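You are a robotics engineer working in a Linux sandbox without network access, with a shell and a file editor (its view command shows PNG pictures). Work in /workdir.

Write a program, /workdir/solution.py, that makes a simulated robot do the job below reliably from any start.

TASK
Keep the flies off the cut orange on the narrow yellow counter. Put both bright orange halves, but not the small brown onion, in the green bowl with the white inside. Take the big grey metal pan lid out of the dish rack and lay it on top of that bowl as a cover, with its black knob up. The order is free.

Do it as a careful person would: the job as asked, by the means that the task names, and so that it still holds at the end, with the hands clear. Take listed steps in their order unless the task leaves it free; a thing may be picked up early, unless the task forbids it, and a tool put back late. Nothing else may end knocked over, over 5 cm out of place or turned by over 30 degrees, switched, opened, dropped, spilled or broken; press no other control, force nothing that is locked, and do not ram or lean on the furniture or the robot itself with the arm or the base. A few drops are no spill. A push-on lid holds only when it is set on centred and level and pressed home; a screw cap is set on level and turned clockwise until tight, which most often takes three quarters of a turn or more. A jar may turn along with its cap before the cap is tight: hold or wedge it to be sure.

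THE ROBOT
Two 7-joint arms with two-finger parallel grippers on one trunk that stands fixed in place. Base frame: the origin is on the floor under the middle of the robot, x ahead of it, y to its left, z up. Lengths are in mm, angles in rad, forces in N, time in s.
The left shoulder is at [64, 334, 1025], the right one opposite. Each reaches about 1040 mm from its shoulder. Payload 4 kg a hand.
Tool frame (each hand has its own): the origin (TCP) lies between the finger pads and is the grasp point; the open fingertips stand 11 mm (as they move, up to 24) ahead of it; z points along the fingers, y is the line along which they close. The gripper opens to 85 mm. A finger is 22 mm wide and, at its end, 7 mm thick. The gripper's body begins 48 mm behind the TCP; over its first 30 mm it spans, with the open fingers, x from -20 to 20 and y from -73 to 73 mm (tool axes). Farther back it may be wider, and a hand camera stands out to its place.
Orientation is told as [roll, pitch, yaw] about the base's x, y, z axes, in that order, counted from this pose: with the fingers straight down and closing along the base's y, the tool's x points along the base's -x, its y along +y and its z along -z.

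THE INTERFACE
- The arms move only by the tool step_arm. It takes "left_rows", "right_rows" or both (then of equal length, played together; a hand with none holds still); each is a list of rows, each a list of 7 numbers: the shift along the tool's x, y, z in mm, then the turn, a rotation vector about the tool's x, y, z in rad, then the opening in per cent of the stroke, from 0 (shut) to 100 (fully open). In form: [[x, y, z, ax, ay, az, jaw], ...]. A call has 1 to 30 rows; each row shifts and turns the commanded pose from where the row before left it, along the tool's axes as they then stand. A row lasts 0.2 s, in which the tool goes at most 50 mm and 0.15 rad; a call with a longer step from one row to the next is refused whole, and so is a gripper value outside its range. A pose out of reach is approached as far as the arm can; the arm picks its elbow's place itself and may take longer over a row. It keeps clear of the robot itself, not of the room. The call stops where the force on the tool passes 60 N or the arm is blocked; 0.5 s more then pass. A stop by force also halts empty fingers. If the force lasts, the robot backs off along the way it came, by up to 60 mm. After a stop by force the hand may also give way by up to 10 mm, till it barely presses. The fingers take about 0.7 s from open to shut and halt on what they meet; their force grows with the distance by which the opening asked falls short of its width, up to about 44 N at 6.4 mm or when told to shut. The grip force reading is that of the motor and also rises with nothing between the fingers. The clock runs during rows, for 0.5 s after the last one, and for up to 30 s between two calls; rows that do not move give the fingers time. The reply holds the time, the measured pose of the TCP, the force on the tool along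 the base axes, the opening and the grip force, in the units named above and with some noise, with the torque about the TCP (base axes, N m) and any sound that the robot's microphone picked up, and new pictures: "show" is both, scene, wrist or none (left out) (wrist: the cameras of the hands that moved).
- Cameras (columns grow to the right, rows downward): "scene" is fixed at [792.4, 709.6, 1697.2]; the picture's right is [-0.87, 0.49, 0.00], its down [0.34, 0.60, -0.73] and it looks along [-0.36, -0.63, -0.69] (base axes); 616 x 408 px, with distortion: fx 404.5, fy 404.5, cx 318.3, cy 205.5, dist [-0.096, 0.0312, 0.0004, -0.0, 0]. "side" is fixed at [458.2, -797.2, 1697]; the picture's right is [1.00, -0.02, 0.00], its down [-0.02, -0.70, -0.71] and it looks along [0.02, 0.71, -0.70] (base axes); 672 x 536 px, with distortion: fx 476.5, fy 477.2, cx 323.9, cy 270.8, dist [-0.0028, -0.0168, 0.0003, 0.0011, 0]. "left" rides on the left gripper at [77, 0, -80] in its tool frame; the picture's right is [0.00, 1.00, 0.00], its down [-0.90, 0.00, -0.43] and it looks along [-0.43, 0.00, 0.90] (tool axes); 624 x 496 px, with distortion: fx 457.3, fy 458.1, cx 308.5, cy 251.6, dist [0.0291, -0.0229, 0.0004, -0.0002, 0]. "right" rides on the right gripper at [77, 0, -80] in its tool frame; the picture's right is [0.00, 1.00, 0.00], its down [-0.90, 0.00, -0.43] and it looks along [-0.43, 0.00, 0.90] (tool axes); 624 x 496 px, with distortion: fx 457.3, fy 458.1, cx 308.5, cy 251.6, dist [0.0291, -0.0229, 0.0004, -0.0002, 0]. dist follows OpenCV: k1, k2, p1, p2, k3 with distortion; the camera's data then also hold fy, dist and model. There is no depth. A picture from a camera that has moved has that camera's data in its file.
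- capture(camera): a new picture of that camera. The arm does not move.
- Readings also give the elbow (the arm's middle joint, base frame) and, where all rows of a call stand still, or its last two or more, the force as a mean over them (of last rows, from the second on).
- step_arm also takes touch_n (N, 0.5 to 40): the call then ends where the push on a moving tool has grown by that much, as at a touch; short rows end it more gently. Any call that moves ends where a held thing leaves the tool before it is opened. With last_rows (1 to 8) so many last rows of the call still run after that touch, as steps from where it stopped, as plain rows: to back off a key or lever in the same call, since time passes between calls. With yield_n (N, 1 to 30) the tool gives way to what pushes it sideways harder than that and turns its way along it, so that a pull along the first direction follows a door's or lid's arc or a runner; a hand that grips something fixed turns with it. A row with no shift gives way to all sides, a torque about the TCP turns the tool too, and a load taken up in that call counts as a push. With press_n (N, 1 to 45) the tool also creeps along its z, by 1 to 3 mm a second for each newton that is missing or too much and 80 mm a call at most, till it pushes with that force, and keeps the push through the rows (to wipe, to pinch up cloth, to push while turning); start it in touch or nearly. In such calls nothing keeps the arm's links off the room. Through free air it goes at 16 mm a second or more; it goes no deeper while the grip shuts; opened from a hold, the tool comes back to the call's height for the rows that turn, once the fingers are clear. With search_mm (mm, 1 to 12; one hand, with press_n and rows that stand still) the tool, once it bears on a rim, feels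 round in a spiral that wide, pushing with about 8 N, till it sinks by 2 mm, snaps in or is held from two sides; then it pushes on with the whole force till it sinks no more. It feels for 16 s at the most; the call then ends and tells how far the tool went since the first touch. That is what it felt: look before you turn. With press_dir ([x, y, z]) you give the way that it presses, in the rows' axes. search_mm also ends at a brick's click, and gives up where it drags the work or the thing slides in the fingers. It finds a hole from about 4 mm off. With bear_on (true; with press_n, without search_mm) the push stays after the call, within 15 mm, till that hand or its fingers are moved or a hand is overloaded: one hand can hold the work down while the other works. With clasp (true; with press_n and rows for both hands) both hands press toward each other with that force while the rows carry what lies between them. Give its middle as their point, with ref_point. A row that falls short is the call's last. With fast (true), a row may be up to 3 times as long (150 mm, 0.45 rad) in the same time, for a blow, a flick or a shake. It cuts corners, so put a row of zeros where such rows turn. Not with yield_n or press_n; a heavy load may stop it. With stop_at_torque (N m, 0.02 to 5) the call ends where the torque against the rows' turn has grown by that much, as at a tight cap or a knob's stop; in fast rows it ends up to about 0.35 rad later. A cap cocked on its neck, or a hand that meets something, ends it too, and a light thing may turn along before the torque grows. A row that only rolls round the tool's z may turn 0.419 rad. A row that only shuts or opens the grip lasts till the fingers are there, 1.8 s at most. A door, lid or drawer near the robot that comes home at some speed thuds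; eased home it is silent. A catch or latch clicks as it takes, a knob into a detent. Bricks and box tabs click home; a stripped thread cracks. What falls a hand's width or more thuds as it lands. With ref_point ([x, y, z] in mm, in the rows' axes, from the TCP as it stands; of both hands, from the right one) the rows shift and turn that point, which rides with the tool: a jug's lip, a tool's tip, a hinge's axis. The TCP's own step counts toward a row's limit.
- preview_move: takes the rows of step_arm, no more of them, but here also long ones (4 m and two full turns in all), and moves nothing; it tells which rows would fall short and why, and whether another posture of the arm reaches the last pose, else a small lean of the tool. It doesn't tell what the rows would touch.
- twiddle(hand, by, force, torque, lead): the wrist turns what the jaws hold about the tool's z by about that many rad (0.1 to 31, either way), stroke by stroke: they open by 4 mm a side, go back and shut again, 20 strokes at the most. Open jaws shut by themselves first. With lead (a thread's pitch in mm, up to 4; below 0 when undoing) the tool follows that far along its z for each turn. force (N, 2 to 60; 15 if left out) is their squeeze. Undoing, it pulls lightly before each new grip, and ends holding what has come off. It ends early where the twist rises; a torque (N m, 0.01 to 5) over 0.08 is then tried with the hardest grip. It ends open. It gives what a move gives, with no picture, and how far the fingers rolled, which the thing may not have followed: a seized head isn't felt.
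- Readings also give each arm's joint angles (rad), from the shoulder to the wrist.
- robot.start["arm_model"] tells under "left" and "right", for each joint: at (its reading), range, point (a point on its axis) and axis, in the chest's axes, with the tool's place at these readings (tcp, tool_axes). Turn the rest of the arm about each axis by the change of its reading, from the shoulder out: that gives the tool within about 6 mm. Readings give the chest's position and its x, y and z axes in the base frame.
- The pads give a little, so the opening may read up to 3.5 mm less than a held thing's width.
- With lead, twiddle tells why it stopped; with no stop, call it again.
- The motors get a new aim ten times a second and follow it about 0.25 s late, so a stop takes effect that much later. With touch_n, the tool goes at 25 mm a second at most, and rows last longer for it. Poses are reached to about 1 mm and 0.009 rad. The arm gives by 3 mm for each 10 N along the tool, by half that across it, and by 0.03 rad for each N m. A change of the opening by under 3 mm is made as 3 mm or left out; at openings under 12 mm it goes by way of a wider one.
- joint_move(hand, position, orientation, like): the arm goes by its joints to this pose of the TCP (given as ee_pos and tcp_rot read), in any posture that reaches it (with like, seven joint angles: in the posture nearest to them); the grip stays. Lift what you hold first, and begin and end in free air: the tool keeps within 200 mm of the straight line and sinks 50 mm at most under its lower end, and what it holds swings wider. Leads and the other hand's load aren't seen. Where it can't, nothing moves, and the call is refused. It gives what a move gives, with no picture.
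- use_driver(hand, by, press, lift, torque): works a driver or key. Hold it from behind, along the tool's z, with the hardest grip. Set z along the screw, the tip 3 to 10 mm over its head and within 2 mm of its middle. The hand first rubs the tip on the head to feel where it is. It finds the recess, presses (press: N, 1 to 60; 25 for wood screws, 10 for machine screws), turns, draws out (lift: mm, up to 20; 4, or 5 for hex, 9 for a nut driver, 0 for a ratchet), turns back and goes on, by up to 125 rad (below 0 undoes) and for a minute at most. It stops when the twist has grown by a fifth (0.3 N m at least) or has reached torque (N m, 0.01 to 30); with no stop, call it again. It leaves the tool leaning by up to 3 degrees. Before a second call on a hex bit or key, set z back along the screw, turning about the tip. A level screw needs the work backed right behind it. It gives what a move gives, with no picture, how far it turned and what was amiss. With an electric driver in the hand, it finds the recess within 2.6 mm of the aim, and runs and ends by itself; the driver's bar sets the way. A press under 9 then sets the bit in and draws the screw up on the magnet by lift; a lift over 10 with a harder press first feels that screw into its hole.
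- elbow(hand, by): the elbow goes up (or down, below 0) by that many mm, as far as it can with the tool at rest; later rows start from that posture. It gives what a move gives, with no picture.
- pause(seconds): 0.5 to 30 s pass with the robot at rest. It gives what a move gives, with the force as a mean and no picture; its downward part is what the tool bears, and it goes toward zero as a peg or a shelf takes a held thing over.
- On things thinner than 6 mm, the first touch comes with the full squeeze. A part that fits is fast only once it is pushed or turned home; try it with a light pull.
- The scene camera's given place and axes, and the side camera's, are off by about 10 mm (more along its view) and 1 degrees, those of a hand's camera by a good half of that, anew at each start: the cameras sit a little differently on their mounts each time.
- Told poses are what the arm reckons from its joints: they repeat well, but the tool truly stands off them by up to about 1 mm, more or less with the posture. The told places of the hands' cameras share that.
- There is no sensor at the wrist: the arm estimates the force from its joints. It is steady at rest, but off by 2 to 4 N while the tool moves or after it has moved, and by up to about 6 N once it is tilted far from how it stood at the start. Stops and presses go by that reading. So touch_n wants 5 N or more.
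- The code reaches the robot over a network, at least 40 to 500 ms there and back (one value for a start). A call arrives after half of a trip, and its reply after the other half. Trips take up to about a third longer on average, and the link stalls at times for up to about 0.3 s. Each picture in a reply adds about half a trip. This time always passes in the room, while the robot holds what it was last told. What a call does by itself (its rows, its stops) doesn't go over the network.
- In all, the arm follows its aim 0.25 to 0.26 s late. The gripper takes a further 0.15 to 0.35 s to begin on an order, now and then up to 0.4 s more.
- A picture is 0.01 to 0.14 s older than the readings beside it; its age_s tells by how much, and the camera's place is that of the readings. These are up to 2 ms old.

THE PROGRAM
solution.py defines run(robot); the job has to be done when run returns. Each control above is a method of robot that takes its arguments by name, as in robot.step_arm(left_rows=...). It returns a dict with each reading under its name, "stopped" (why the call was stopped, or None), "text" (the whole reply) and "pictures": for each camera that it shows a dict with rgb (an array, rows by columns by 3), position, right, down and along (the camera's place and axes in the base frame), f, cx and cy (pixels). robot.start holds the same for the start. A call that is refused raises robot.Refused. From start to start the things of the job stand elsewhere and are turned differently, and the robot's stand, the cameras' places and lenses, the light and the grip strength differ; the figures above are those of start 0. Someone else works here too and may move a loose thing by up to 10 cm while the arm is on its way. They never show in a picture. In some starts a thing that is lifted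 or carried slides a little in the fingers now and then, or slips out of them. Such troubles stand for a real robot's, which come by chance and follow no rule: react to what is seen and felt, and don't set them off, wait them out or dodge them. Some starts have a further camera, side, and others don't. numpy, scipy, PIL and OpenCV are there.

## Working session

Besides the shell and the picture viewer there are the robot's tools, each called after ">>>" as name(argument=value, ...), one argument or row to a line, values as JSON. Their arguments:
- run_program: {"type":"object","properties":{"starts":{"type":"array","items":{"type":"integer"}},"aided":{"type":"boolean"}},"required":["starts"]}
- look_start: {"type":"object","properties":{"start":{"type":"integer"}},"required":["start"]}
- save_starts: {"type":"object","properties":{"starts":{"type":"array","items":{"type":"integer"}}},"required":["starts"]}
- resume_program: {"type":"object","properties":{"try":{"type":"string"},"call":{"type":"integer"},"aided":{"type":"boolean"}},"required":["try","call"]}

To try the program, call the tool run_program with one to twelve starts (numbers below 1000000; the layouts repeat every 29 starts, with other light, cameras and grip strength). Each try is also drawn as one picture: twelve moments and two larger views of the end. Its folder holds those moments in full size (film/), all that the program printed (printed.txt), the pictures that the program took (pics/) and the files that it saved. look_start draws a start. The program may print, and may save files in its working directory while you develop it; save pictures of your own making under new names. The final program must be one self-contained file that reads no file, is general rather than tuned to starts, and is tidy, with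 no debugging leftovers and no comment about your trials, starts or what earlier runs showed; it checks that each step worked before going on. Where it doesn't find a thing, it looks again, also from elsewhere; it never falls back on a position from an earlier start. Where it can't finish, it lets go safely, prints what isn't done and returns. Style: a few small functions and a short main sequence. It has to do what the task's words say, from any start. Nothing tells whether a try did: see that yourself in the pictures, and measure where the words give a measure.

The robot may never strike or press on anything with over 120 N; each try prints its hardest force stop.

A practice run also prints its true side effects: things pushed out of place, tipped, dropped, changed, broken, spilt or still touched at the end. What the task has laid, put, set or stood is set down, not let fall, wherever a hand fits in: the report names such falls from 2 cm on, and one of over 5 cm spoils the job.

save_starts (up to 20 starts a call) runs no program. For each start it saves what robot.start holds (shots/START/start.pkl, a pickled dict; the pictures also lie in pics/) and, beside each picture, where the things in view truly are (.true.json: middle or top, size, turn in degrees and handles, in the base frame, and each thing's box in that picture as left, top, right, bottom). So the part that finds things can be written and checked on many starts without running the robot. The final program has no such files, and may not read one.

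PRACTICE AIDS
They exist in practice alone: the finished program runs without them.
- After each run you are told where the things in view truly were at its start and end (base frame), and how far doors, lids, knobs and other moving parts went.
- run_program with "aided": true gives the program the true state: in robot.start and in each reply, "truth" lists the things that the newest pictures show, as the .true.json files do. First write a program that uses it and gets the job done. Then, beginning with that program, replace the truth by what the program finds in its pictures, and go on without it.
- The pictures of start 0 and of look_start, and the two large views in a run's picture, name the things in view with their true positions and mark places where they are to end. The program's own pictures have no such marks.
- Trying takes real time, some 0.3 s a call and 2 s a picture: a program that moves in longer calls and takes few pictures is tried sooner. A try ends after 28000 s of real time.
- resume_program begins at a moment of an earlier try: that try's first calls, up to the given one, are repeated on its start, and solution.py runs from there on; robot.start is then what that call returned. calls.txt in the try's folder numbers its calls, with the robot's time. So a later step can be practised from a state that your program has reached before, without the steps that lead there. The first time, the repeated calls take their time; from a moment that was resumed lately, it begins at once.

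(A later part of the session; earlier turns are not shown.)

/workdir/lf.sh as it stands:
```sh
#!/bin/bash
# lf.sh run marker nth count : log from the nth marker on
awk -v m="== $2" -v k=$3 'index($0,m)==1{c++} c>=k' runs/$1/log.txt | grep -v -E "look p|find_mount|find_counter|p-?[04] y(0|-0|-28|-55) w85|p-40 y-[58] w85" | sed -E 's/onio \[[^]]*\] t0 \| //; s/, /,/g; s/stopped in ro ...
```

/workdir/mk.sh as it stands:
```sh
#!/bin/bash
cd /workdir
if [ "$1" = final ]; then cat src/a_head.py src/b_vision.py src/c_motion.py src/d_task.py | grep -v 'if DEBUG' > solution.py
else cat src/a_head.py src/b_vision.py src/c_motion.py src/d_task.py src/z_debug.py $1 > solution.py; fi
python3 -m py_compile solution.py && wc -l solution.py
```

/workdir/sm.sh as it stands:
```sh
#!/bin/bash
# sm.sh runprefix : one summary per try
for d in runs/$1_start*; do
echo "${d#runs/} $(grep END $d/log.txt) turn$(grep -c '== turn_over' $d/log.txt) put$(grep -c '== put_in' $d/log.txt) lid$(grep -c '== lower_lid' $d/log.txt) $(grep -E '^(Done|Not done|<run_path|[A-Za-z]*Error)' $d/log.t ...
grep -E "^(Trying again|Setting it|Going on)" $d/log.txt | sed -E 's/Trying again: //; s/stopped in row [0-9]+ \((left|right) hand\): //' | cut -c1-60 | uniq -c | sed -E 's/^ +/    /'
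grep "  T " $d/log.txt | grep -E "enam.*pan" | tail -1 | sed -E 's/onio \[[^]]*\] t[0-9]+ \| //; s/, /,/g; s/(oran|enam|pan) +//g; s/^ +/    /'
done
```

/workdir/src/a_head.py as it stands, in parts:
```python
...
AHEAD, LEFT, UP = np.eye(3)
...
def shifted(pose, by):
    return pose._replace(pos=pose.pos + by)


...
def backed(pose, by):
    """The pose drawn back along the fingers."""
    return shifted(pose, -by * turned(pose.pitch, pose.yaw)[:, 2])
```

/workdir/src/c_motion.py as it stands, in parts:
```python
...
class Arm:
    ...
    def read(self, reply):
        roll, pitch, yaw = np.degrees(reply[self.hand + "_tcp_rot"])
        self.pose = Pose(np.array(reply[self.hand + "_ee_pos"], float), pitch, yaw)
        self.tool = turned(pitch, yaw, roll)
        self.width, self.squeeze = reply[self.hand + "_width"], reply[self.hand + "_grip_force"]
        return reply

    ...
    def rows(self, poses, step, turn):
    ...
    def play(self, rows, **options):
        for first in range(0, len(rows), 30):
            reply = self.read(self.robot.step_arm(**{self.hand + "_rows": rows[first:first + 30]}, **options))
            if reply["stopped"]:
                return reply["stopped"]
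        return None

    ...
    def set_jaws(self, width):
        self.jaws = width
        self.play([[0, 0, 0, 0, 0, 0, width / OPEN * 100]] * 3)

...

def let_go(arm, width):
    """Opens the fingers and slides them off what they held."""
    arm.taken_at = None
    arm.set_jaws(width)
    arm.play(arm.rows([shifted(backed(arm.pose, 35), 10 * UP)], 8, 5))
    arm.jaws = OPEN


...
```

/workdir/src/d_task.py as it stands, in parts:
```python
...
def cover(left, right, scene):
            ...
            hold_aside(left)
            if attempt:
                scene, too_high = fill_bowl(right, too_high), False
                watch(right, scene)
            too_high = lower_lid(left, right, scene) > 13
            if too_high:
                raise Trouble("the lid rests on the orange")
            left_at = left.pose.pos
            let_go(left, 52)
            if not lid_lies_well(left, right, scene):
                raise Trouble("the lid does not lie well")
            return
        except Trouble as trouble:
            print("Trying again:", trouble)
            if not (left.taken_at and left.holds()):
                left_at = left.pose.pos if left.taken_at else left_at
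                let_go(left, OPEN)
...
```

```bash
cd /workdir && python3 - <<'E'
import re
p='src/c_motion.py'; s=open(p).read()
s=s.replace('''def let_go(arm, width):
    """Opens the fingers and slides them off what they held."""
    arm.taken_at = None
    arm.set_jaws(width)
    arm.play(arm.rows([shifted(backed(arm.pose, 35), 10 * UP)], 8, 5))
''','''def let_go(arm, width, rise=0):
    """Opens the fingers, lifts them by rise and slides them off what they held."""
    arm.taken_at = None
    arm.set_jaws(width)
    arm.play(arm.rows([shifted(arm.pose, rise * UP), shifted(backed(arm.pose, 35), (rise + 10) * UP)], 8, 5))
''')
open(p,'w').write(s)
p='src/d_task.py'; s=open(p).read()
s=s.replace("let_go(left, 52)","let_go(left, 52, rise=7)")
open(p,'w').write(s)
E
./mk.sh
```

```text
976 solution.py
```

>>> run_program(
  starts=[6,7,22,5,13,26,1,2,3,4],
  aided=true,
)

```text
start 6: the program ran to its end; ended at 278 s after 166 calls; force stops 0; side effects: none; picture: runs/020_start6/film.png
truly, at the start (base frame, mm): orange half middle [529.0, -231.0, 914.0], turned 48.0 degrees; enamel bowl middle [563.0, 26.0, 925.0], turned -164.0 degrees; orange half middle [589.0, -416.0, 914.0], turned -162.0 degrees; pan lid middle [605.0, 515.0, 1030.0], turned 180.0 degrees; left hutch door middle [726.0, -253.0, 1199.0], slid to 0.0 (shut 0.0, open 500.0)
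truly, at the end (base frame, mm): orange half middle [579.0, -2.0, 923.0], turned -27.0 degrees; enamel bowl middle [562.0, 27.0, 925.0], turned -163.0 degrees; orange half middle [546.0, 55.0, 935.0], turned 160.0 degrees; pan lid middle [564.0, 27.0, 978.0], turned 177.0 degrees; left hutch door middle [726.0, -253.0, 1199.0], slid to 0.0 (shut 0.0, open 500.0); salad bowl middle [705.0, 295.0, 1002.0], turned 0.0 degrees; onion middle [563.0, -527.0, 921.0], turned 0.0 degrees; mixing bowl middle [705.0, 295.0, 962.0], turned 0.0 degrees; dish soap bottle middle [735.0, 138.0, 1026.0], turned 0.0 degrees
truly, parts that move: left hutch door slides from 0 (shut) to 500 (open) mm: 0 at the start, 0 to 0 on the way, 0 at the end; counter drawer slides from 0 (shut) to 312 (open) mm: 45 at the start, 45 to 45 on the way, 45 at the end; right hutch door slides from 0 (shut) to 500 (open) mm: 0 at the start, 0 to 0 on the way, 0 at the end

start 7: the program ran to its end; ended at 410 s after 214 calls; force stops 0; side effects: none; picture: runs/020_start7/film.png
truly, at the start (base frame, mm): orange half middle [668.0, -460.0, 914.0], turned 136.0 degrees; enamel bowl middle [579.0, -173.0, 925.0], turned 2.0 degrees; orange half middle [589.0, -806.0, 914.0], turned 73.0 degrees; pan lid middle [655.0, 415.0, 1030.0], turned 180.0 degrees; left hutch door middle [776.0, -353.0, 1199.0], slid to 0.0 (shut 0.0, open 500.0)
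truly, at the end (base frame, mm): orange half middle [601.0, -198.0, 923.0], turned -110.0 degrees; enamel bowl middle [579.0, -173.0, 925.0], turned 2.0 degrees; orange half middle [558.0, -149.0, 935.0], turned -131.0 degrees; pan lid middle [579.0, -174.0, 978.0], turned 155.0 degrees; left hutch door middle [776.0, -353.0, 1199.0], slid to 0.0 (shut 0.0, open 500.0); salad bowl middle [755.0, 195.0, 1002.0], turned 0.0 degrees
truly, parts that move: left hutch door slides from 0 (shut) to 500 (open) mm: 0 at the start, 0 to 0 on the way, 0 at the end; right hutch door slides from 0 (shut) to 500 (open) mm: 0 at the start, 0 to 0 on the way, 0 at the end; counter drawer slides from 0 (shut) to 312 (open) mm: 45 at the start, 45 to 45 on the way, 45 at the end

start 22: the program ran to its end; ended at 302 s after 170 calls; force stops 0; side effects: none; picture: runs/020_start22/film.png
truly, at the start (base frame, mm): orange half middle [527.0, -690.0, 914.0], turned -164.0 degrees; enamel bowl middle [536.0, -139.0, 925.0], turned -77.0 degrees; orange half middle [631.0, -696.0, 914.0], turned 108.0 degrees; pan lid middle [605.0, 365.0, 1030.0], turned 180.0 degrees; dish soap bottle middle [735.0, -12.0, 1026.0], turned 0.0 degrees; salad bowl middle [705.0, 145.0, 1002.0], turned 0.0 degrees; mixing bowl middle [705.0, 145.0, 962.0], turned 0.0 degrees
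truly, at the end (base frame, mm): orange half middle [557.0, -113.0, 923.0], turned -177.0 degrees; enamel bowl middle [536.0, -139.0, 925.0], turned -77.0 degrees; orange half middle [516.0, -164.0, 935.0], turned -104.0 degrees; pan lid middle [535.0, -137.0, 978.0], turned 160.0 degrees; left hutch door middle [726.0, -403.0, 1199.0], slid to 0.0 (shut 0.0, open 500.0); salad bowl middle [705.0, 145.0, 1002.0], turned 0.0 degrees; mixing bowl middle [705.0, 145.0, 962.0], turned 0.0 degrees
truly, parts that move: left hutch door slides from 0 (shut) to 500 (open) mm: 0 at the start, 0 to 0 on the way, 0 at the end; counter drawer slides from 0 (shut) to 312 (open) mm: 45 at the start, 45 to 45 on the way, 45 at the end; right hutch door slides from 0 (shut) to 500 (open) mm: 0 at the start, 0 to 0 on the way, 0 at the end

start 5: the program ran to its end; ended at 479 s after 293 calls; force stops 0; side effects: none; picture: runs/020_start5/film.png
truly, at the start (base frame, mm): orange half middle [513.0, -463.0, 914.0], turned 66.0 degrees; enamel bowl middle [593.0, -257.0, 925.0], turned -143.0 degrees; orange half middle [494.0, -595.0, 915.0], turned -82.0 degrees; pan lid middle [605.0, 415.0, 1030.0], turned 180.0 degrees; dish soap bottle middle [735.0, 38.0, 1026.0], turned 0.0 degrees; salad bowl middle [705.0, 195.0, 1002.0], turned 0.0 degrees
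truly, at the end (base frame, mm): orange half middle [618.0, -278.0, 923.0], turned -50.0 degrees; enamel bowl middle [592.0, -257.0, 925.0], turned -141.0 degrees; orange half middle [568.0, -236.0, 933.0], turned -158.0 degrees; pan lid middle [592.0, -255.0, 978.0], turned 158.0 degrees; left hutch door middle [726.0, -353.0, 1199.0], slid to 0.0 (shut 0.0, open 500.0); salad bowl middle [705.0, 195.0, 1002.0], turned 0.0 degrees; mixing bowl middle [705.0, 195.0, 962.0], turned 0.0 degrees
truly, parts that move: left hutch door slides from 0 (shut) to 500 (open) mm: 0 at the start, 0 to 0 on the way, 0 at the end; counter drawer slides from 0 (shut) to 312 (open) mm: 45 at the start, 45 to 45 on the way, 45 at the end; right hutch door slides from 0 (shut) to 500 (open) mm: 0 at the start, 0 to 0 on the way, 0 at the end

start 13: the program ran to its end; ended at 257 s after 150 calls; force stops 0; side effects: none; picture: runs/020_start13/film.png
truly, at the start (base frame, mm): orange half middle [598.0, -375.0, 914.0], turned 112.0 degrees; enamel bowl middle [593.0, -183.0, 925.0], turned -85.0 degrees; orange half middle [644.0, -516.0, 914.0], turned 86.0 degrees; pan lid middle [655.0, 365.0, 1030.0], turned 180.0 degrees; left hutch door middle [776.0, -403.0, 1199.0], slid to 0.0 (shut 0.0, open 500.0)
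truly, at the end (base frame, mm): orange half middle [615.0, -207.0, 924.0], turned -109.0 degrees; enamel bowl middle [593.0, -183.0, 925.0], turned -85.0 degrees; orange half middle [566.0, -165.0, 936.0], turned -55.0 degrees; pan lid middle [591.0, -183.0, 979.0], turned 161.0 degrees; left hutch door middle [776.0, -403.0, 1199.0], slid to 0.0 (shut 0.0, open 500.0)
truly, parts that move: left hutch door slides from 0 (shut) to 500 (open) mm: 0 at the start, 0 to 0 on the way, 0 at the end; counter drawer slides from 0 (shut) to 312 (open) mm: 45 at the start, 45 to 45 on the way, 45 at the end

start 26: the program ran to its end; ended at 315 s after 186 calls; force stops 0; side effects: none; picture: runs/020_start26/film.png
truly, at the start (base frame, mm): orange half middle [551.0, -536.0, 914.0], turned 92.0 degrees; enamel bowl middle [583.0, -356.0, 925.0], turned 45.0 degrees; orange half middle [534.0, -731.0, 914.0], turned -99.0 degrees; pan lid middle [605.0, 365.0, 1030.0], turned 180.0 degrees; dish soap bottle middle [735.0, -12.0, 1026.0], turned 0.0 degrees; left hutch door middle [726.0, -403.0, 1199.0], slid to 0.0 (shut 0.0, open 500.0); salad bowl middle [705.0, 145.0, 1002.0], turned 0.0 degrees; mixing bowl middle [705.0, 145.0, 962.0], turned 0.0 degrees
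truly, at the end (base frame, mm): orange half middle [599.0, -382.0, 923.0], turned 12.0 degrees; enamel bowl middle [581.0, -354.0, 925.0], turned 44.0 degrees; orange half middle [562.0, -328.0, 934.0], turned 88.0 degrees; pan lid middle [576.0, -351.0, 979.0], turned 153.0 degrees; left hutch door middle [726.0, -403.0, 1199.0], slid to 0.0 (shut 0.0, open 500.0); salad bowl middle [704.0, 145.0, 1002.0], turned 0.0 degrees; mixing bowl middle [704.0, 145.0, 962.0], turned 0.0 degrees
truly, parts that move: left hutch door slides from 0 (shut) to 500 (open) mm: 0 at the start, 0 to 0 on the way, 0 at the end; counter drawer slides from 0 (shut) to 312 (open) mm: 45 at the start, 45 to 45 on the way, 45 at the end; right hutch door slides from 0 (shut) to 500 (open) mm: 0 at the start, 0 to 0 on the way, 0 at the end

start 1: the program ran to its end; ended at 312 s after 188 calls; force stops 0; side effects: none; picture: runs/020_start1/film.png
truly, at the start (base frame, mm): orange half middle [513.0, -618.0, 914.0], turned -5.0 degrees; enamel bowl middle [569.0, -256.0, 925.0], turned -154.0 degrees; orange half middle [629.0, -582.0, 914.0], turned 54.0 degrees; pan lid middle [605.0, 365.0, 1030.0], turned 180.0 degrees; dish soap bottle middle [735.0, -12.0, 1026.0], turned 0.0 degrees; salad bowl middle [705.0, 145.0, 1002.0], turned 0.0 degrees; mixing bowl middle [705.0, 145.0, 962.0], turned 0.0 degrees; left hutch door middle [726.0, -403.0, 1199.0], slid to 0.0 (shut 0.0, open 500.0)
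truly, at the end (base frame, mm): orange half middle [539.0, -240.0, 936.0], turned -11.0 degrees; enamel bowl middle [567.0, -255.0, 925.0], turned -154.0 degrees; orange half middle [592.0, -276.0, 923.0], turned -66.0 degrees; pan lid middle [562.0, -254.0, 978.0], turned 156.0 degrees; left hutch door middle [726.0, -403.0, 1199.0], slid to 0.0 (shut 0.0, open 500.0); salad bowl middle [705.0, 145.0, 1002.0], turned 0.0 degrees; mixing bowl middle [705.0, 145.0, 962.0], turned 0.0 degrees
truly, parts that move: left hutch door slides from 0 (shut) to 500 (open) mm: 0 at the start, 0 to 0 on the way, 0 at the end; right hutch door slides from 0 (shut) to 500 (open) mm: 0 at the start, 0 to 0 on the way, 0 at the end; counter drawer slides from 0 (shut) to 312 (open) mm: 45 at the start, 45 to 45 on the way, 45 at the end

start 2: the program ran to its end; ended at 343 s after 163 calls; force stops 0; side effects: none; picture: runs/020_start2/film.png
truly, at the start (base frame, mm): orange half middle [617.0, -333.0, 914.0], turned 151.0 degrees; enamel bowl middle [587.0, -74.0, 925.0], turned 131.0 degrees; orange half middle [628.0, -521.0, 914.0], turned -42.0 degrees; pan lid middle [605.0, 465.0, 1030.0], turned 180.0 degrees; onion middle [563.0, -636.0, 921.0], turned 0.0 degrees; dish soap bottle middle [735.0, 88.0, 1026.0], turned 0.0 degrees; salad bowl middle [705.0, 245.0, 1002.0], turned 0.0 degrees; mixing bowl middle [705.0, 245.0, 962.0], turned 0.0 degrees
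truly, at the end (base frame, mm): orange half middle [610.0, -98.0, 924.0], turned -110.0 degrees; enamel bowl middle [587.0, -74.0, 925.0], turned 131.0 degrees; orange half middle [566.0, -50.0, 935.0], turned 47.0 degrees; pan lid middle [586.0, -75.0, 979.0], turned 169.0 degrees; left hutch door middle [726.0, -303.0, 1199.0], slid to 0.0 (shut 0.0, open 500.0); salad bowl middle [705.0, 245.0, 1002.0], turned 0.0 degrees; mixing bowl middle [705.0, 245.0, 962.0], turned 0.0 degrees; onion middle [563.0, -636.0, 921.0], turned 0.0 degrees
truly, parts that move: left hutch door slides from 0 (shut) to 500 (open) mm: 0 at the start, 0 to 0 on the way, 0 at the end; right hutch door slides from 0 (shut) to 500 (open) mm: 0 at the start, 0 to 0 on the way, 0 at the end; counter drawer slides from 0 (shut) to 312 (open) mm: 45 at the start, 45 to 45 on the way, 45 at the end

start 3: the program ran to its end; ended at 275 s after 171 calls; force stops 0; side effects: none; picture: runs/020_start3/film.png
truly, at the start (base frame, mm): orange half middle [541.0, -424.0, 914.0], turned 59.0 degrees; enamel bowl middle [547.0, -188.0, 925.0], turned 12.0 degrees; orange half middle [544.0, -634.0, 914.0], turned 172.0 degrees; pan lid middle [605.0, 415.0, 1030.0], turned 180.0 degrees; dish soap bottle middle [735.0, 38.0, 1026.0], turned 0.0 degrees; left hutch door middle [726.0, -353.0, 1199.0], slid to 0.0 (shut 0.0, open 500.0); salad bowl middle [705.0, 195.0, 1002.0], turned 0.0 degrees; mixing bowl middle [705.0, 195.0, 962.0], turned 0.0 degrees
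truly, at the end (base frame, mm): orange half middle [574.0, -210.0, 925.0], turned -29.0 degrees; enamel bowl middle [546.0, -188.0, 925.0], turned 13.0 degrees; orange half middle [523.0, -169.0, 928.0], turned -178.0 degrees; pan lid middle [544.0, -188.0, 982.0], turned 157.0 degrees; left hutch door middle [726.0, -353.0, 1199.0], slid to 0.0 (shut 0.0, open 500.0); salad bowl middle [705.0, 195.0, 1002.0], turned 0.0 degrees; mixing bowl middle [705.0, 195.0, 962.0], turned 0.0 degrees
truly, parts that move: left hutch door slides from 0 (shut) to 500 (open) mm: 0 at the start, 0 to 0 on the way, 0 at the end; counter drawer slides from 0 (shut) to 312 (open) mm: 45 at the start, 45 to 45 on the way, 45 at the end; right hutch door slides from 0 (shut) to 500 (open) mm: 0 at the start, 0 to 0 on the way, 0 at the end

start 4: the program ran to its end; ended at 268 s after 149 calls; force stops 0; side effects: none; picture: runs/020_start4/film.png
truly, at the start (base frame, mm): orange half middle [513.0, -237.0, 914.0], turned -87.0 degrees; enamel bowl middle [570.0, -93.0, 925.0], turned 177.0 degrees; orange half middle [517.0, -384.0, 914.0], turned -27.0 degrees; pan lid middle [605.0, 415.0, 1030.0], turned 180.0 degrees; salad bowl middle [705.0, 195.0, 1002.0], turned 0.0 degrees; dish soap bottle middle [735.0, 38.0, 1026.0], turned 0.0 degrees; mixing bowl middle [705.0, 195.0, 962.0], turned 0.0 degrees; left hutch door middle [726.0, -353.0, 1199.0], slid to 0.0 (shut 0.0, open 500.0)
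truly, at the end (base frame, mm): orange half middle [589.0, -120.0, 923.0], turned 116.0 degrees; enamel bowl middle [570.0, -93.0, 925.0], turned 177.0 degrees; orange half middle [551.0, -67.0, 935.0], turned 6.0 degrees; pan lid middle [568.0, -95.0, 978.0], turned 165.0 degrees; left hutch door middle [726.0, -353.0, 1199.0], slid to 0.0 (shut 0.0, open 500.0); onion middle [563.0, -511.0, 921.0], turned 0.0 degrees; salad bowl middle [704.0, 195.0, 1002.0], turned 0.0 degrees; mixing bowl middle [704.0, 195.0, 962.0], turned 0.0 degrees; dish rack middle [764.0, 320.0, 953.0], turned 0.0 degrees
truly, parts that move: left hutch door slides from 0 (shut) to 500 (open) mm: 0 at the start, 0 to 0 on the way, 0 at the end; counter drawer slides from 0 (shut) to 312 (open) mm: 45 at the start, 45 to 45 on the way, 45 at the end; right hutch door slides from 0 (shut) to 500 (open) mm: 0 at the start, 0 to 0 on the way, 0 at the end
```

```bash
cd /workdir; ./sm.sh 020; for s in 6 7 22 5 13 26 1 2 3 4; do grep "rest height" runs/020_start$s/log.txt; done
```

```text
020_start1 END 312.2 turn2 put4 lid1 Done: both halves are in the bowl, under the lid.
    2 the fingers closed on nothing
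    T [567,-255,925] t0 | [539,-240,936] t178 | [592,-276,923] t155 | [562,-254,978] t0
020_start13 END 257.1 turn2 put2 lid1 Done: both halves are in the bowl, under the lid.
    T [593,-183,925] t0 | [566,-165,936] t178 | [615,-207,924] t155 | [591,-183,979] t0
020_start2 END 343.1 turn3 put2 lid1 Done: both halves are in the bowl, under the lid.
    1 the half is no longer where it was seen
    T [587,-74,925] t0 | [566,-50,935] t177 | [610,-98,924] t155 | [586,-75,979] t0
020_start22 END 302.4 turn3 put2 lid1 Done: both halves are in the bowl, under the lid.
    1 the half is no longer where it was seen
    1 no place to look from is in reach
    T [536,-139,925] t0 | [557,-113,923] t155 | [516,-164,935] t177 | [535,-137,978] t0
020_start26 END 314.5 turn4 put2 lid1 Done: both halves are in the bowl, under the lid.
    1 the half is no longer where it was seen
    T [581,-354,925] t0 | [562,-328,934] t175 | [599,-382,923] t154 | [576,-351,979] t0
020_start3 END 275.2 turn3 put2 lid1 Done: both halves are in the bowl, under the lid.
    1 the held thing left the tool; the commanded pose is now the 
    T [546,-188,925] t0 | [523,-169,928] t175 | [574,-210,925] t144 | [544,-188,982] t3
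020_start4 END 268.3 turn2 put2 lid1 Done: both halves are in the bowl, under the lid.
    T [570,-93,925] t0 | [551,-67,935] t177 | [589,-120,923] t155 | [568,-95,978] t0
020_start5 END 479.3 turn9 put3 lid1 Done: both halves are in the bowl, under the lid.
    1 the held thing left the tool; the commanded pose is now the 
    5 the half is no longer where it was seen
    1 the held thing left the tool; the commanded pose is now the 
    T [592,-257,925] t0 | [568,-236,933] t176 | [618,-278,923] t154 | [592,-255,978] t0
020_start6 END 277.7 turn3 put2 lid1 Done: both halves are in the bowl, under the lid.
    1 the half is no longer where it was seen
    T [562,27,925] t0 | [546,55,935] t177 | [579,-2,923] t155 | [564,27,978] t0
020_start7 END 409.4 turn2 put5 lid1 Done: both halves are in the bowl, under the lid.
    3 the held thing left the tool; the commanded pose is now the 
    T [579,-173,925] t0 | [558,-149,935] t177 | [601,-198,923] t155 | [579,-174,978] t0
   rest height [0.3 0.2 1. ]
   rest height [-0.3 -0.1  4.8]
   rest height [ 0.8 -0.4  1.7]
   rest height [ 0.3 -0.1  6.7]
   rest height [-0.7 -1.2  0.8]
   rest height [-0.4 -0.7  1.4]
   rest height [0.3 0.1 0.9]
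   rest height [ 0.9 -0.8  1.8]
   rest height [-0.5  0.4  9.1]
   rest height [ 0.5 -0.1  1.4]
```

View /workdir/runs/020_start3/film.png

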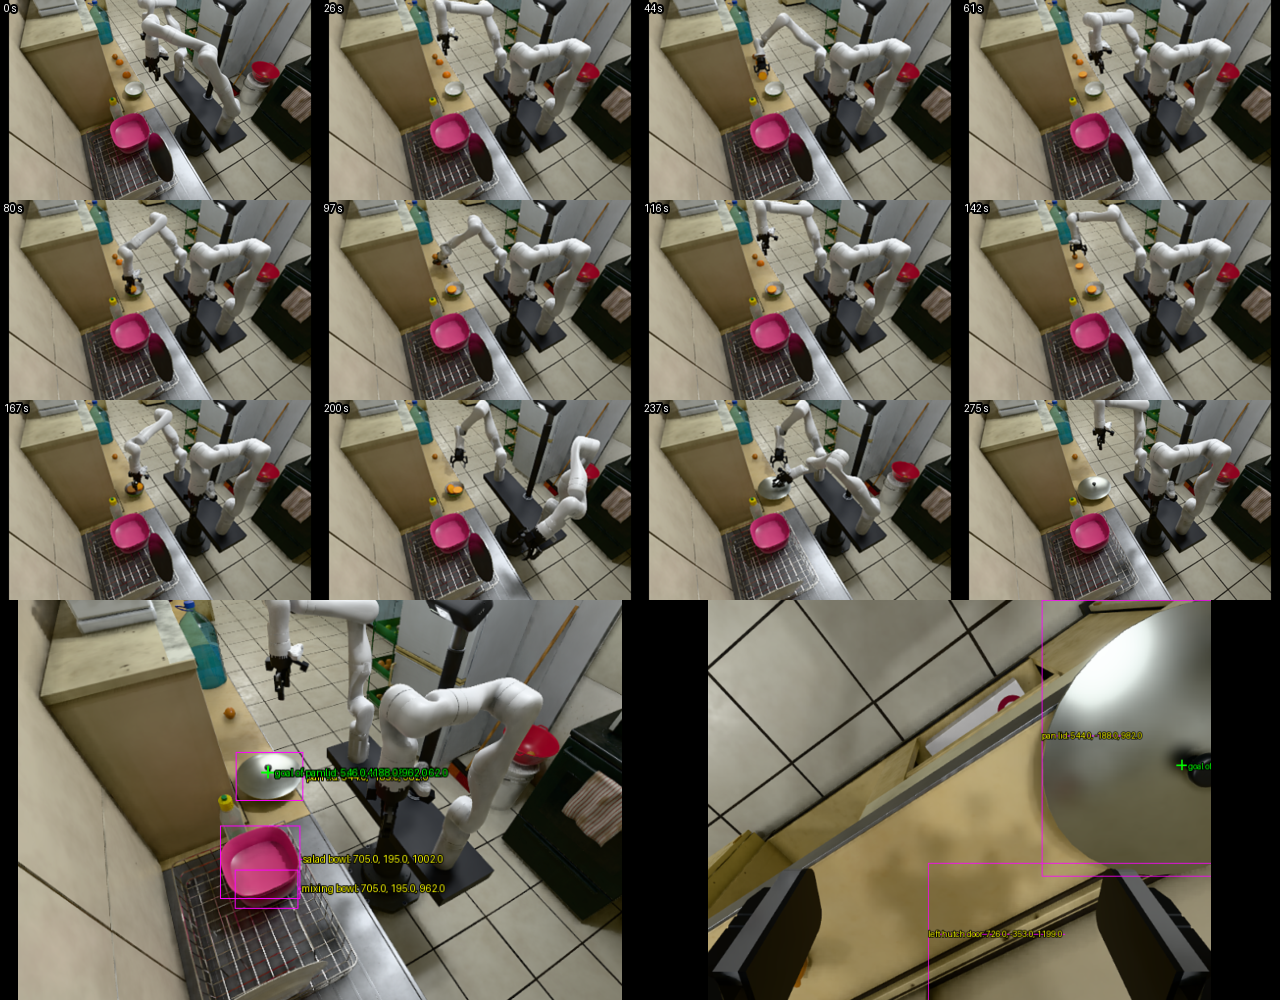

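```bash
cd /workdir && ./lf.sh 020_start3 put_in_bowl 2 40 130; ./lf.sh 020_start3 lower_lid 1 20 130
```

```text
== put_in_bowl 149.9
   best_pose [ 520. -169.  952.] p0 y319 clear 123
   best_pose [ 564. -544.  937.] p0 y309 clear 72
 r 15  [564,-546,998] p-0 y-51 w85.2/85 g0.2 F[0,1,2] t155 
  T [547,-188,925] t0 | [565,-204,921] t178 | [565,-547,914] t180 | [605,415,1030] t105
   find_fruit h [564,-545,914] t178 s1.18
 r 13t [565,-545,936] p0 y-51 w84.8/85 g0.0 F[1,0,2] t158 
 r  3  [565,-545,938] p-0 y-51 w68.5/64 g13.8 F[1,0,4] t160 
  T [547,-188,925] t0 | [565,-204,921] t178 | [566,-547,914] t180 | [605,415,1030] t105
   best_pose [ 520. -169.  956.] p0 y319 clear 123
 r 23  [521,-169,1011] p0 y-41 w68.5/64 g13.8 F[2,1,-1] t166 
  T [547,-188,925] t0 | [522,-171,984] t177 | [565,-204,921] t178 | [605,415,1030] t105
   find_bowl [ 544.6 -186.2]
 r  3  [520,-168,987] p0 y-41 w68.5/64 g13.2 F[-1,3,-1] t167 
  T [547,-188,925] t0 | [521,-169,960] t177 | [565,-204,921] t178 | [605,415,1030] t105
 r  7t [522,-168,957] p0 y-41 w68.5/64 g12.9 F[-1,0,2] t169 
  T [547,-188,925] t0 | [523,-169,930] t177 | [571,-207,926] t140 | [605,415,1030] t105
 r  3  [522,-168,957] p0 y-41 w77.5/77 g0.0 F[-1,0,2] t171 
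  T [547,-188,925] t0 | [529,-173,921] t177 | [578,-214,929] t127 | [605,415,1030] t105
 r  7  [522,-167,1002] p0 y-41 w77.5/77 g0.1 F[1,1,0] t173 
 r  4  [502,-167,1052] p-0 y-41 w85.2/85 g0.1 F[2,0,1] t174 
  T [547,-188,925] t0 | [529,-173,921] t177 | [578,-214,929] t127 | [605,415,1030] t105
   find_bowl [ 543.3 -188.5]
   find_fruit h [522,-171,928] t172 s1.19 | h [576,-216,933] t118 s1.18 | o [561,-722,921] t0 s1.16
== watch 181.0
 r 50  [438,-372,990] p-50 y61 w85.2/85 g0.0 F[0,1,3] t194 
== take_lid 194.2
      knob [ 588.   416.  1025.1] 0.68
      knob [ 587.5  416.  1025. ] 0.67
 l  5  [565,417,1064] p-40 y0 w50.5/50 g0.1 F[0,0,2] t207 
 l  9t [594,416,1030] p-40 y0 w50.5/50 g0.0 F[-1,-1,3] t209 
  T [547,-188,925] t0 | [529,-173,921] t177 | [578,-214,929] t127 | [610,414,1030] t105
 l  3  [594,416,1030] p-40 y0 w27.5/0 g36.3 F[-1,-1,3] t212 
  T [547,-188,925] t0 | [529,-173,921] t177 | [578,-214,929] t127 | [613,416,1027] t108
 l  4  [588,416,1049] p-40 y-0 w27.5/0 g37.0 F[-1,0,0] t213 
  T [547,-188,925] t0 | [529,-173,921] t177 | [578,-214,929] t127 | [607,416,1045] t107
 l  7  [554,416,1180] p-40 y0 w27.5/0 g37.1 F[-1,1,-1] t215 
  T [547,-188,925] t0 | [529,-173,921] t177 | [578,-214,929] t127 | [573,416,1176] t107
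== hold_aside 215.2
 l  1  [554,416,1179] p-40 y0 w27.5/0 g37.0 F[-1,1,-1] t216 
== lower_lid 224.5
 l 20  [538,-186,1095] p62 y158 w27.5/0 g36.5 F[1,1,0] t229 
  T [547,-188,925] t0 | [529,-173,921] t177 | [578,-214,929] t127 | [544,-187,1071] t7
  T [547,-188,925] t0 | [529,-173,921] t177 | [578,-214,929] t127 | [544,-187,1072] t7
      wall [ 547. -190.  956.] 88.0 117
 l  5  [537,-185,1031] p62 y157 w27.5/0 g36.6 F[1,-1,0] t231 
  T [547,-188,925] t0 | [529,-173,921] t177 | [578,-214,929] t127 | [543,-186,1008] t7
  T [547,-188,925] t0 | [529,-173,921] t177 | [578,-214,929] t127 | [543,-187,1008] t7
      wall [ 547. -190.  956.] 81.0 109
 l 10t [537,-186,1007] p62 y158 w27.5/0 g37.2 F[1,0,-1] t234 row 9 the force on the tool changed by as much as was asked; the c
  T [546,-188,925] t0 | [523,-169,928] t175 | [574,-210,925] t145 | [544,-188,984] t2
 l  5t [536,-185,1005] p62 y157 w27.5/0 g36.8 F[0,0,1] t235 row 4 the force on the tool changed by as much as was asked; the c
  T [546,-188,925] t0 | [523,-169,928] t175 | [574,-210,925] t144 | [544,-188,982] t3
      wall [ 547. -188.  956.] 67.0 86
   rest height [-0.5  0.4  9.1]
 l  3  [537,-185,1005] p62 y157 w52.5/52 g0.1 F[1,0,2] t237 
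 l  7  [508,-173,1039] p62 y157 w52.5/52 g0.0 F[0,1,3] t239 
 l  2  [502,-133,1076] p62 y158 w85.2/85 g0.3 F[2,-1,4] t240 
 l  2  [475,-197,1077] p62 y158 w85.2/85 g0.1 F[0,-1,2] t242 
      knob [ 546.3 -187.5  998.5] 0.47
```

```bash
cd /workdir && ./lf.sh 020_start5 turn_over 1 95 135 | grep -v "unreachable" | cut -c1-135
```

```text
== turn_over 26.8
   best_pose [ 512. -457.  916.] p-42 y300 clear 50
 r  9  [493,-424,960] p-42 y-60 w85.1/85 g0.0 F[0,1,0] t32 
   find_fruit h [514,-460,914] t0 s1.08 | h [497,-593,914] t0 s0.86
 r 12t [511,-456,917] p-42 y-60 w85.1/85 g0.1 F[0,1,1] t36 
 r  3  [511,-456,918] p-42 y-60 w66.3/64 g12.1 F[0,2,4] t38 
  T [593,-257,925] t0 | [514,-463,914] t0 | [494,-595,915] t1 | [605,415,1030] t105
   best_pose [ 586. -457.  934.] p65 y210 clear 26
 r 30  [549,-456,951] p0 y-93 w64.4/64 g0.1 F[0,0,2] t42 row 13 the held thing left the tool; the commanded pose is now th
  T [593,-257,925] t0 | [545,-414,914] t0 | [494,-595,915] t1 | [605,415,1030] t105
Trying again: row 13 the held thing left the tool; the commanded pose is now the measured one
== recover 41.5
 r  3  [549,-456,951] p0 y-93 w85.1/85 g0.1 F[0,0,2] t44 
 r  7  [549,-456,996] p0 y-93 w85.1/85 g0.1 F[1,-1,0] t46 
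 r  4  [529,-456,1046] p0 y-93 w85.1/85 g0.1 F[0,0,0] t47 
  T [593,-257,925] t0 | [545,-414,914] t0 | [494,-595,915] t1 | [605,415,1030] t105
  T [593,-257,925] t0 | [545,-414,914] t0 | [494,-595,915] t1 | [605,415,1030] t105
   find_bowl [ 594.  -255.5]
   find_fruit h [497,-594,914] t0 s1.19 | h [547,-412,914] t0 s1.19 | o [566,-707,921] t0 s1.17
== turn_over 57.8
   best_pose [ 544. -416.  916.] p-42 y50 clear 28
 r 49  [518,-448,961] p-42 y50 w85.1/85 g0.1 F[0,0,0] t70 
   find_fruit h [544,-414,914] t0 s1.08
 r 13t [542,-417,917] p-42 y50 w85.1/85 g0.1 F[0,0,0] t74 
 r  3  [542,-417,917] p-42 y50 w66.3/64 g10.5 F[-2,-1,4] t77 
  T [593,-257,925] t0 | [546,-414,914] t0 | [494,-595,915] t1 | [605,415,1030] t105
 r  3  [542,-417,917] p-42 y50 w64.7/61 g18.9 F[-1,-1,4] t79 
   best_pose [ 585. -494.  934.] p65 y120 clear 38
 r 28  [584,-494,952] p65 y119 w64.7/61 g18.0 F[0,0,0] t85 
  T [593,-257,925] t0 | [587,-499,948] t107 | [494,-595,915] t1 | [605,415,1030] t105
 r  4t [585,-493,935] p65 y120 w64.7/61 g18.5 F[0,0,1] t87 
  T [593,-257,925] t0 | [588,-498,931] t107 | [494,-595,915] t1 | [605,415,1030] t105
 r  3  [585,-493,934] p65 y120 w84.8/85 g0.1 F[0,-1,2] t89 
  T [593,-257,925] t0 | [572,-470,915] t166 | [494,-595,915] t1 | [605,415,1030] t105
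 r  7  [568,-466,959] p65 y120 w84.8/85 g0.1 F[2,-1,1] t91 
  T [593,-257,925] t0 | [575,-475,914] t177 | [494,-595,915] t1 | [605,415,1030] t105
 r 12  [540,-451,1027] p0 y121 w84.8/85 g0.2 F[0,-1,1] t94 
  T [593,-257,925] t0 | [574,-474,914] t180 | [494,-595,915] t1 | [605,415,1030] t105
 r 34  [490,-599,1159] p-4 y-55 w84.8/85 g0.1 F[1,0,2] t103 
 r  6  [510,-370,1171] p-1 y-28 w84.8/85 g0.1 F[0,-1,2] t105 
 r  6  [504,-131,1172] p0 y0 w84.8/85 g0.0 F[0,0,2] t108 
  T [593,-257,925] t0 | [574,-474,914] t180 | [494,-595,915] t1 | [605,415,1030] t105
   find_bowl [ 594.2 -255.5]
   find_fruit h [497,-594,914] t0 s1.19 | h [575,-472,914] t175 s1.17 | o [567,-707,921] t0 s1.17
== put_in_bowl 108.3
   best_pose [ 618. -264.  941.] p0 y340 clear 26
   best_pose [ 577. -472.  936.] p0 y320 clear 47
 r 13  [577,-473,995] p0 y-40 w84.8/85 g0.0 F[0,0,1] t113 
  T [593,-257,925] t0 | [574,-474,914] t180 | [494,-595,915] t1 | [605,415,1030] t105
   find_fruit h [576,-474,910] t176 s1.18 | h [496,-592,914] t0 s0.62
 r 12t [577,-472,936] p0 y-40 w84.8/85 g0.0 F[0,0,3] t116 
 r  3  [577,-472,938] p0 y-40 w67.7/64 g13.6 F[0,-1,6] t119 
  T [593,-257,925] t0 | [576,-473,914] t177 | [494,-595,915] t1 | [605,415,1030] t105
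   best_pose [ 614. -270.  946.] p0 y320 clear 35
 r 15  [614,-270,1008] p0 y-40 w67.7/64 g13.0 F[0,0,0] t123 
  T [593,-257,925] t0 | [613,-271,985] t177 | [494,-595,915] t1 | [605,415,1030] t105
  T [593,-257,925] t0 | [613,-271,986] t177 | [494,-595,915] t1 | [605,415,1030] t105
   find_bowl [ 594.  -254.9]
 r  4  [614,-270,977] p0 y-40 w67.7/64 g13.6 F[0,0,0] t124 
  T [593,-257,925] t0 | [613,-271,953] t177 | [494,-595,915] t1 | [605,415,1030] t105
 r  7t [614,-270,945] p0 y-40 w67.7/64 g13.2 F[0,0,0] t126 
  T [593,-257,925] t0 | [613,-271,922] t177 | [494,-595,915] t1 | [605,415,1030] t105
 r  3  [614,-270,945] p0 y-40 w77.5/77 g0.0 F[0,0,0] t128 
  T [593,-257,925] t0 | [612,-272,921] t180 | [494,-595,915] t1 | [605,415,1030] t105
 r  7  [614,-270,990] p0 y-40 w77.5/77 g0.1 F[-2,0,1] t130 
 r  4  [575,-270,1040] p-0 y-40 w85.1/85 g0.0 F[1,-1,1] t132 
  T [593,-257,925] t0 | [612,-272,921] t180 | [494,-595,915] t1 | [605,415,1030] t105
  T [593,-257,925] t0 | [612,-272,921] t180 | [494,-595,915] t1 | [605,415,1030] t105
   find_bowl [ 594.3 -255.5]
   find_fruit h [497,-594,914] t0 s1.19 | h [617,-269,917] t178 s1.17 | o [567,-707,921] t0 s1.17
== turn_over 139.2
   best_pose [ 496. -588.  916.] p-42 y280 clear 78
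 r  9  [489,-549,960] p-42 y-80 w85.1/85 g0.0 F[1,-1,2] t143 
   find_fruit h [496,-593,914] t0 s1.08 | o [567,-706,921] t0 s0.96
 r 12t [496,-588,917] p-42 y-80 w85.1/85 g0.0 F[0,0,1] t146 
 r  3  [496,-588,918] p-42 y-80 w66.3/64 g11.8 F[0,0,4] t149 
  T [593,-257,925] t0 | [612,-272,921] t180 | [498,-596,915] t1 | [605,415,1030] t105
 r  3  [496,-587,918] p-42 y-80 w64.4/61 g15.4 F[-1,1,4] t150 
  T [593,-257,925] t0 | [612,-272,921] t180 | [498,-596,914] t1 | [605,415,1030] t105
   best_pose [ 585. -513.  934.] p65 y240 clear 25
 r 18  [585,-513,950] p65 y-120 w64.4/61 g15.2 F[0,-2,0] t155 
  T [593,-257,925] t0 | [612,-272,921] t180 | [588,-509,944] t107 | [605,415,1030] t105
 r  4t [585,-513,933] p65 y-120 w64.4/61 g15.8 F[0,-2,1] t156 
  T [593,-257,925] t0 | [612,-272,921] t180 | [589,-509,927] t107 | [605,415,1030] t105
 r  3  [585,-513,934] p65 y-119 w85.1/85 g0.1 F[0,-2,2] t158 
  T [593,-257,925] t0 | [612,-272,921] t180 | [598,-512,926] t104 | [605,415,1030] t105
 r  7  [569,-540,959] p65 y-120 w85.1/85 g0.1 F[1,-1,0] t160 
  T [593,-257,925] t0 | [612,-272,921] t180 | [601,-514,926] t104 | [605,415,1030] t105
 r 12  [540,-557,1026] p0 y-120 w85.1/85 g0.1 F[-1,0,1] t163 
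  T [593,-257,925] t0 | [612,-272,921] t180 | [601,-514,926] t104 | [605,415,1030] t105
   find_bowl [ 594.5 -255.5]
   find_fruit h [601,-513,929] t103 s1.18 | h [617,-269,917] t178 s1.17 | o [567,-707,921] t0 s1.17
== turn_over 172.0
   best_pose [ 612. -499.  936.] p0 y-126 clear 13
 r 26  [612,-499,997] p-0 y-127 w85.1/85 g0.1 F[0,0,0] t179 
```

```bash
cd /workdir && for s in 6 7 22 5 13 26 1 2 3 4; do echo "-- $s"; n=$(grep -c '== put_in' runs/020_start$s/log.txt); ./lf.sh 020_start$s put_in_bowl $n 60 200 | awk '/== watch/{exit} /find_bowl/{c++} c>=1' | grep -E "^  T|find_fruit|t \[" | sed -E 's/ \| \[6[05]5,[0-9]+,1030\] t105//; s/ \| o .*//; s/ g[0-9.]+ F/ F/' | uniq | cut -c1-90; ./lf.sh 020_start$s lower_lid 1 30 | grep -E "knob|^  T" | sed -n '1p;$p' | sed -E 's/.*\| //'; done
```

```text
-- 6
  T [563,26,925] t0 | [544,51,964] t180 | [575,7,921] t180
 r  7t [546,50,957] p0 y-50 w68.0/64 F[2,0,3] t169 
  T [563,26,925] t0 | [544,51,932] t179 | [577,3,925] t140
  T [562,27,925] t0 | [547,49,925] t174 | [582,-4,926] t137
   find_fruit o [565,-529,921] t0 s1.19 | h [586,-1,925] t135 s1.17 | h [547,49,929] t173 
[564,28,1076] t3
      knob [564.   25.1 994.5] 0.48
-- 7
  T [579,-173,925] t0 | [567,-144,963] t179 | [594,-191,922] t164
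 r  6t [566,-146,958] p-0 y-66 w68.8/64 F[0,-2,1] t286 
  T [579,-173,925] t0 | [565,-145,934] t179 | [600,-188,926] t140
  T [579,-173,925] t0 | [562,-152,924] t175 | [604,-201,927] t135
   find_fruit h [557,-152,931] t179 s1.19 | h [603,-204,936] t124 s1.17
[582,-175,1072] t12
      knob [ 579.9 -176.2  992.5] 0.4
-- 22
  T [536,-139,925] t0 | [552,-122,921] t179 | [516,-162,964] t179
 r  7t [515,-163,957] p0 y-132 w67.6/64 F[0,1,1] t192 
  T [536,-139,925] t0 | [554,-120,926] t140 | [516,-162,934] t179
  T [536,-139,925] t0 | [561,-107,929] t127 | [521,-157,921] t177
   find_fruit h [522,-159,923] t177 s1.19 | h [562,-108,933] t123 s1.19
[535,-140,1078] t3
      knob [ 535.8 -139.3  995.5] 0.45
-- 5
  T [593,-257,925] t0 | [570,-237,963] t166 | [612,-272,921] t180
 r  7t [567,-240,956] p0 y-30 w66.3/64 F[1,1,1] t371 
  T [593,-257,925] t0 | [570,-237,933] t166 | [619,-278,924] t149
  T [593,-257,925] t0 | [577,-239,921] t176 | [623,-284,929] t128
  T [593,-257,925] t0 | [576,-239,921] t174 | [623,-284,929] t128
   find_fruit h [582,-234,914] t172 s1.18 | h [633,-280,919] t123 s1.17
[592,-253,1070] t8
      knob [ 594.6 -256.7  995.5] 0.48
-- 13
  T [593,-183,925] t0 | [564,-169,963] t180 | [608,-195,922] t164
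 r  7t [565,-168,956] p0 y-27 w68.4/64 F[1,2,1] t154 
  T [593,-183,925] t0 | [566,-168,933] t180 | [610,-205,926] t140
  T [593,-183,925] t0 | [571,-168,924] t176 | [619,-211,928] t133
   find_fruit h [570,-167,926] t176 s1.18 | h [622,-212,935] t117 s1.17
[591,-182,1078] t3
      knob [ 592.  -181.6  994.5] 0.45
-- 26
  T [583,-356,925] t0 | [562,-330,963] t180 | [597,-373,921] t180
 r  7t [561,-330,957] p0 y-52 w67.7/64 F[0,-1,2] t217 
  T [581,-354,925] t0 | [561,-330,933] t180 | [603,-380,924] t150
  T [581,-354,925] t0 | [567,-337,921] t179 | [608,-385,930] t126
   find_fruit h [562,-332,922] t174 s1.19 | h [607,-383,931] t118 s1.18
[576,-351,1077] t3
      knob [ 577.8 -352.3  992.5] 0.47
-- 1
  T [569,-256,925] t0 | [543,-237,962] t180 | [586,-272,921] t180
 r  6t [541,-236,958] p0 y-39 w68.8/64 F[0,-1,-2] t209 
  T [567,-255,925] t0 | [542,-237,934] t180 | [587,-272,926] t140
  T [567,-255,925] t0 | [549,-242,921] t179 | [598,-280,931] t122
   find_fruit h [546,-240,919] t178 s1.18 | h [595,-280,930] t120 s1.18
[563,-254,1077] t3
      knob [ 563.4 -253.7  993.5] 0.48
-- 2
  T [587,-74,925] t0 | [561,-55,964] t177 | [593,-80,922] t164
 r  7t [565,-55,958] p-0 y-35 w68.0/64 F[-1,0,1] t214 
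  T [587,-74,925] t0 | [563,-55,933] t177 | [605,-93,925] t140
  T [587,-74,925] t0 | [563,-54,933] t175 | [606,-93,926] t140
   find_fruit o [564,-637,921] t0 s1.18 | h [561,-55,941] t173 s1.18 | h [608,-94,927] t13
[587,-73,1081] t5
      knob [587.5 -73.9 995.5] 0.48
-- 3
  T [547,-188,925] t0 | [521,-169,960] t177 | [565,-204,921] t178
 r  7t [522,-168,957] p0 y-41 w68.5/64 F[-1,0,2] t169 
  T [547,-188,925] t0 | [523,-169,930] t177 | [571,-207,926] t140
  T [547,-188,925] t0 | [529,-173,921] t177 | [578,-214,929] t127
   find_fruit h [522,-171,928] t172 s1.19 | h [576,-216,933] t118 s1.18
[544,-187,1071] t7
      knob [ 546.3 -187.5  998.5] 0.47
-- 4
  T [570,-93,925] t0 | [550,-71,964] t164 | [582,-114,921] t178
 r  7t [553,-66,957] p-0 y-57 w67.9/64 F[-1,0,-4] t160 
  T [570,-93,925] t0 | [549,-70,933] t164 | [585,-115,926] t140
  T [570,-93,925] t0 | [556,-74,922] t177 | [596,-124,929] t128
   find_fruit o [563,-511,921] t0 s1.19 | h [556,-74,923] t177 s1.18 | h [597,-126,933] t1
[568,-94,1078] t3
      knob [570.8 -95.2 996.5] 0.48
```

```bash
cd /workdir && ./lf.sh 020_start5 turn_over 4 75 135 | grep -v -E "unreachable|find_bowl|^ r  [347] .*w85" | sed -E 's/ \| \[6[05]5,[0-9]+,1030\] t105//; s/\[593,-257,925\] t0 \| //' | uniq | cut -c1-120
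```

```text
== turn_over 172.0
   best_pose [ 612. -499.  936.] p0 y-126 clear 13
 r 26  [612,-499,997] p-0 y-127 w85.1/85 g0.1 F[0,0,0] t179 
  T [612,-272,921] t180 | [601,-514,926] t104
   find_fruit 
Trying again: the half is no longer where it was seen
== recover 179.2
  T [612,-272,921] t180 | [601,-514,926] t104
   find_fruit h [602,-513,929] t103 s1.18 | h [617,-268,917] t178 s1.17 | o [567,-707,921] t0 s1.17
== turn_over 196.0
   best_pose [ 613. -499.  936.] p0 y-126 clear 13
 r 20  [613,-500,996] p0 y-127 w85.1/85 g0.0 F[0,0,1] t203 
   find_fruit 
Trying again: the half is no longer where it was seen
== recover 202.7
  T [612,-272,921] t180 | [601,-514,926] t104
   find_fruit h [601,-513,929] t103 s1.18 | h [617,-269,916] t178 s1.17 | o [566,-707,921] t0 s1.17
== turn_over 219.4
   best_pose [ 612. -499.  936.] p0 y-126 clear 14
 r 20  [611,-500,995] p0 y-126 w85.1/85 g0.1 F[0,0,2] t226 
   find_fruit 
Trying again: the half is no longer where it was seen
== recover 226.0
  T [612,-272,921] t180 | [601,-514,926] t104
   find_fruit h [601,-513,929] t102 s1.18 | h [616,-269,917] t178 s1.17 | o [566,-707,921] t0 s1.17
== turn_over 243.5
   best_pose [ 612. -499.  936.] p0 y-126 clear 13
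 r 20  [611,-499,995] p-0 y-126 w85.1/85 g0.1 F[1,1,2] t250 
   find_fruit 
Trying again: the half is no longer where it was seen
== recover 250.2
  T [612,-272,921] t180 | [601,-514,926] t104
   find_fruit h [602,-513,929] t103 s1.18 | h [616,-268,917] t178 s1.17 | o [566,-707,921] t0 s1.17
== turn_over 266.8
   best_pose [ 612. -499.  936.] p0 y-126 clear 14
 r 20  [612,-501,998] p0 y-126 w85.1/85 g0.1 F[0,0,1] t273 
   find_fruit 
Trying again: the half is no longer where it was seen
== recover 273.4
  T [612,-272,921] t180 | [601,-514,926] t104
   find_fruit h [601,-513,929] t102 s1.18 | h [617,-269,917] t178 s1.17 | o [566,-707,921] t0 s1.17
== turn_over 290.7
   best_pose [ 612. -499.  936.] p0 y-127 clear 14
 r 20  [612,-499,996] p-0 y-126 w85.1/85 g0.1 F[0,0,0] t297 
   find_fruit o [614,-514,921] t0 s1.17
 r 12t [611,-500,937] p-0 y-126 w85.1/85 g0.0 F[0,-1,0] t301 
 r  3  [612,-499,938] p-0 y-126 w67.3/64 g13.7 F[-1,0,3] t303 
   best_pose [ 579. -503.  936.] p65 y240 clear 35
 r 11  [578,-503,957] p65 y-121 w67.3/64 g13.2 F[-1,0,-1] t307 
  T [612,-272,921] t180 | [580,-500,936] t169
```

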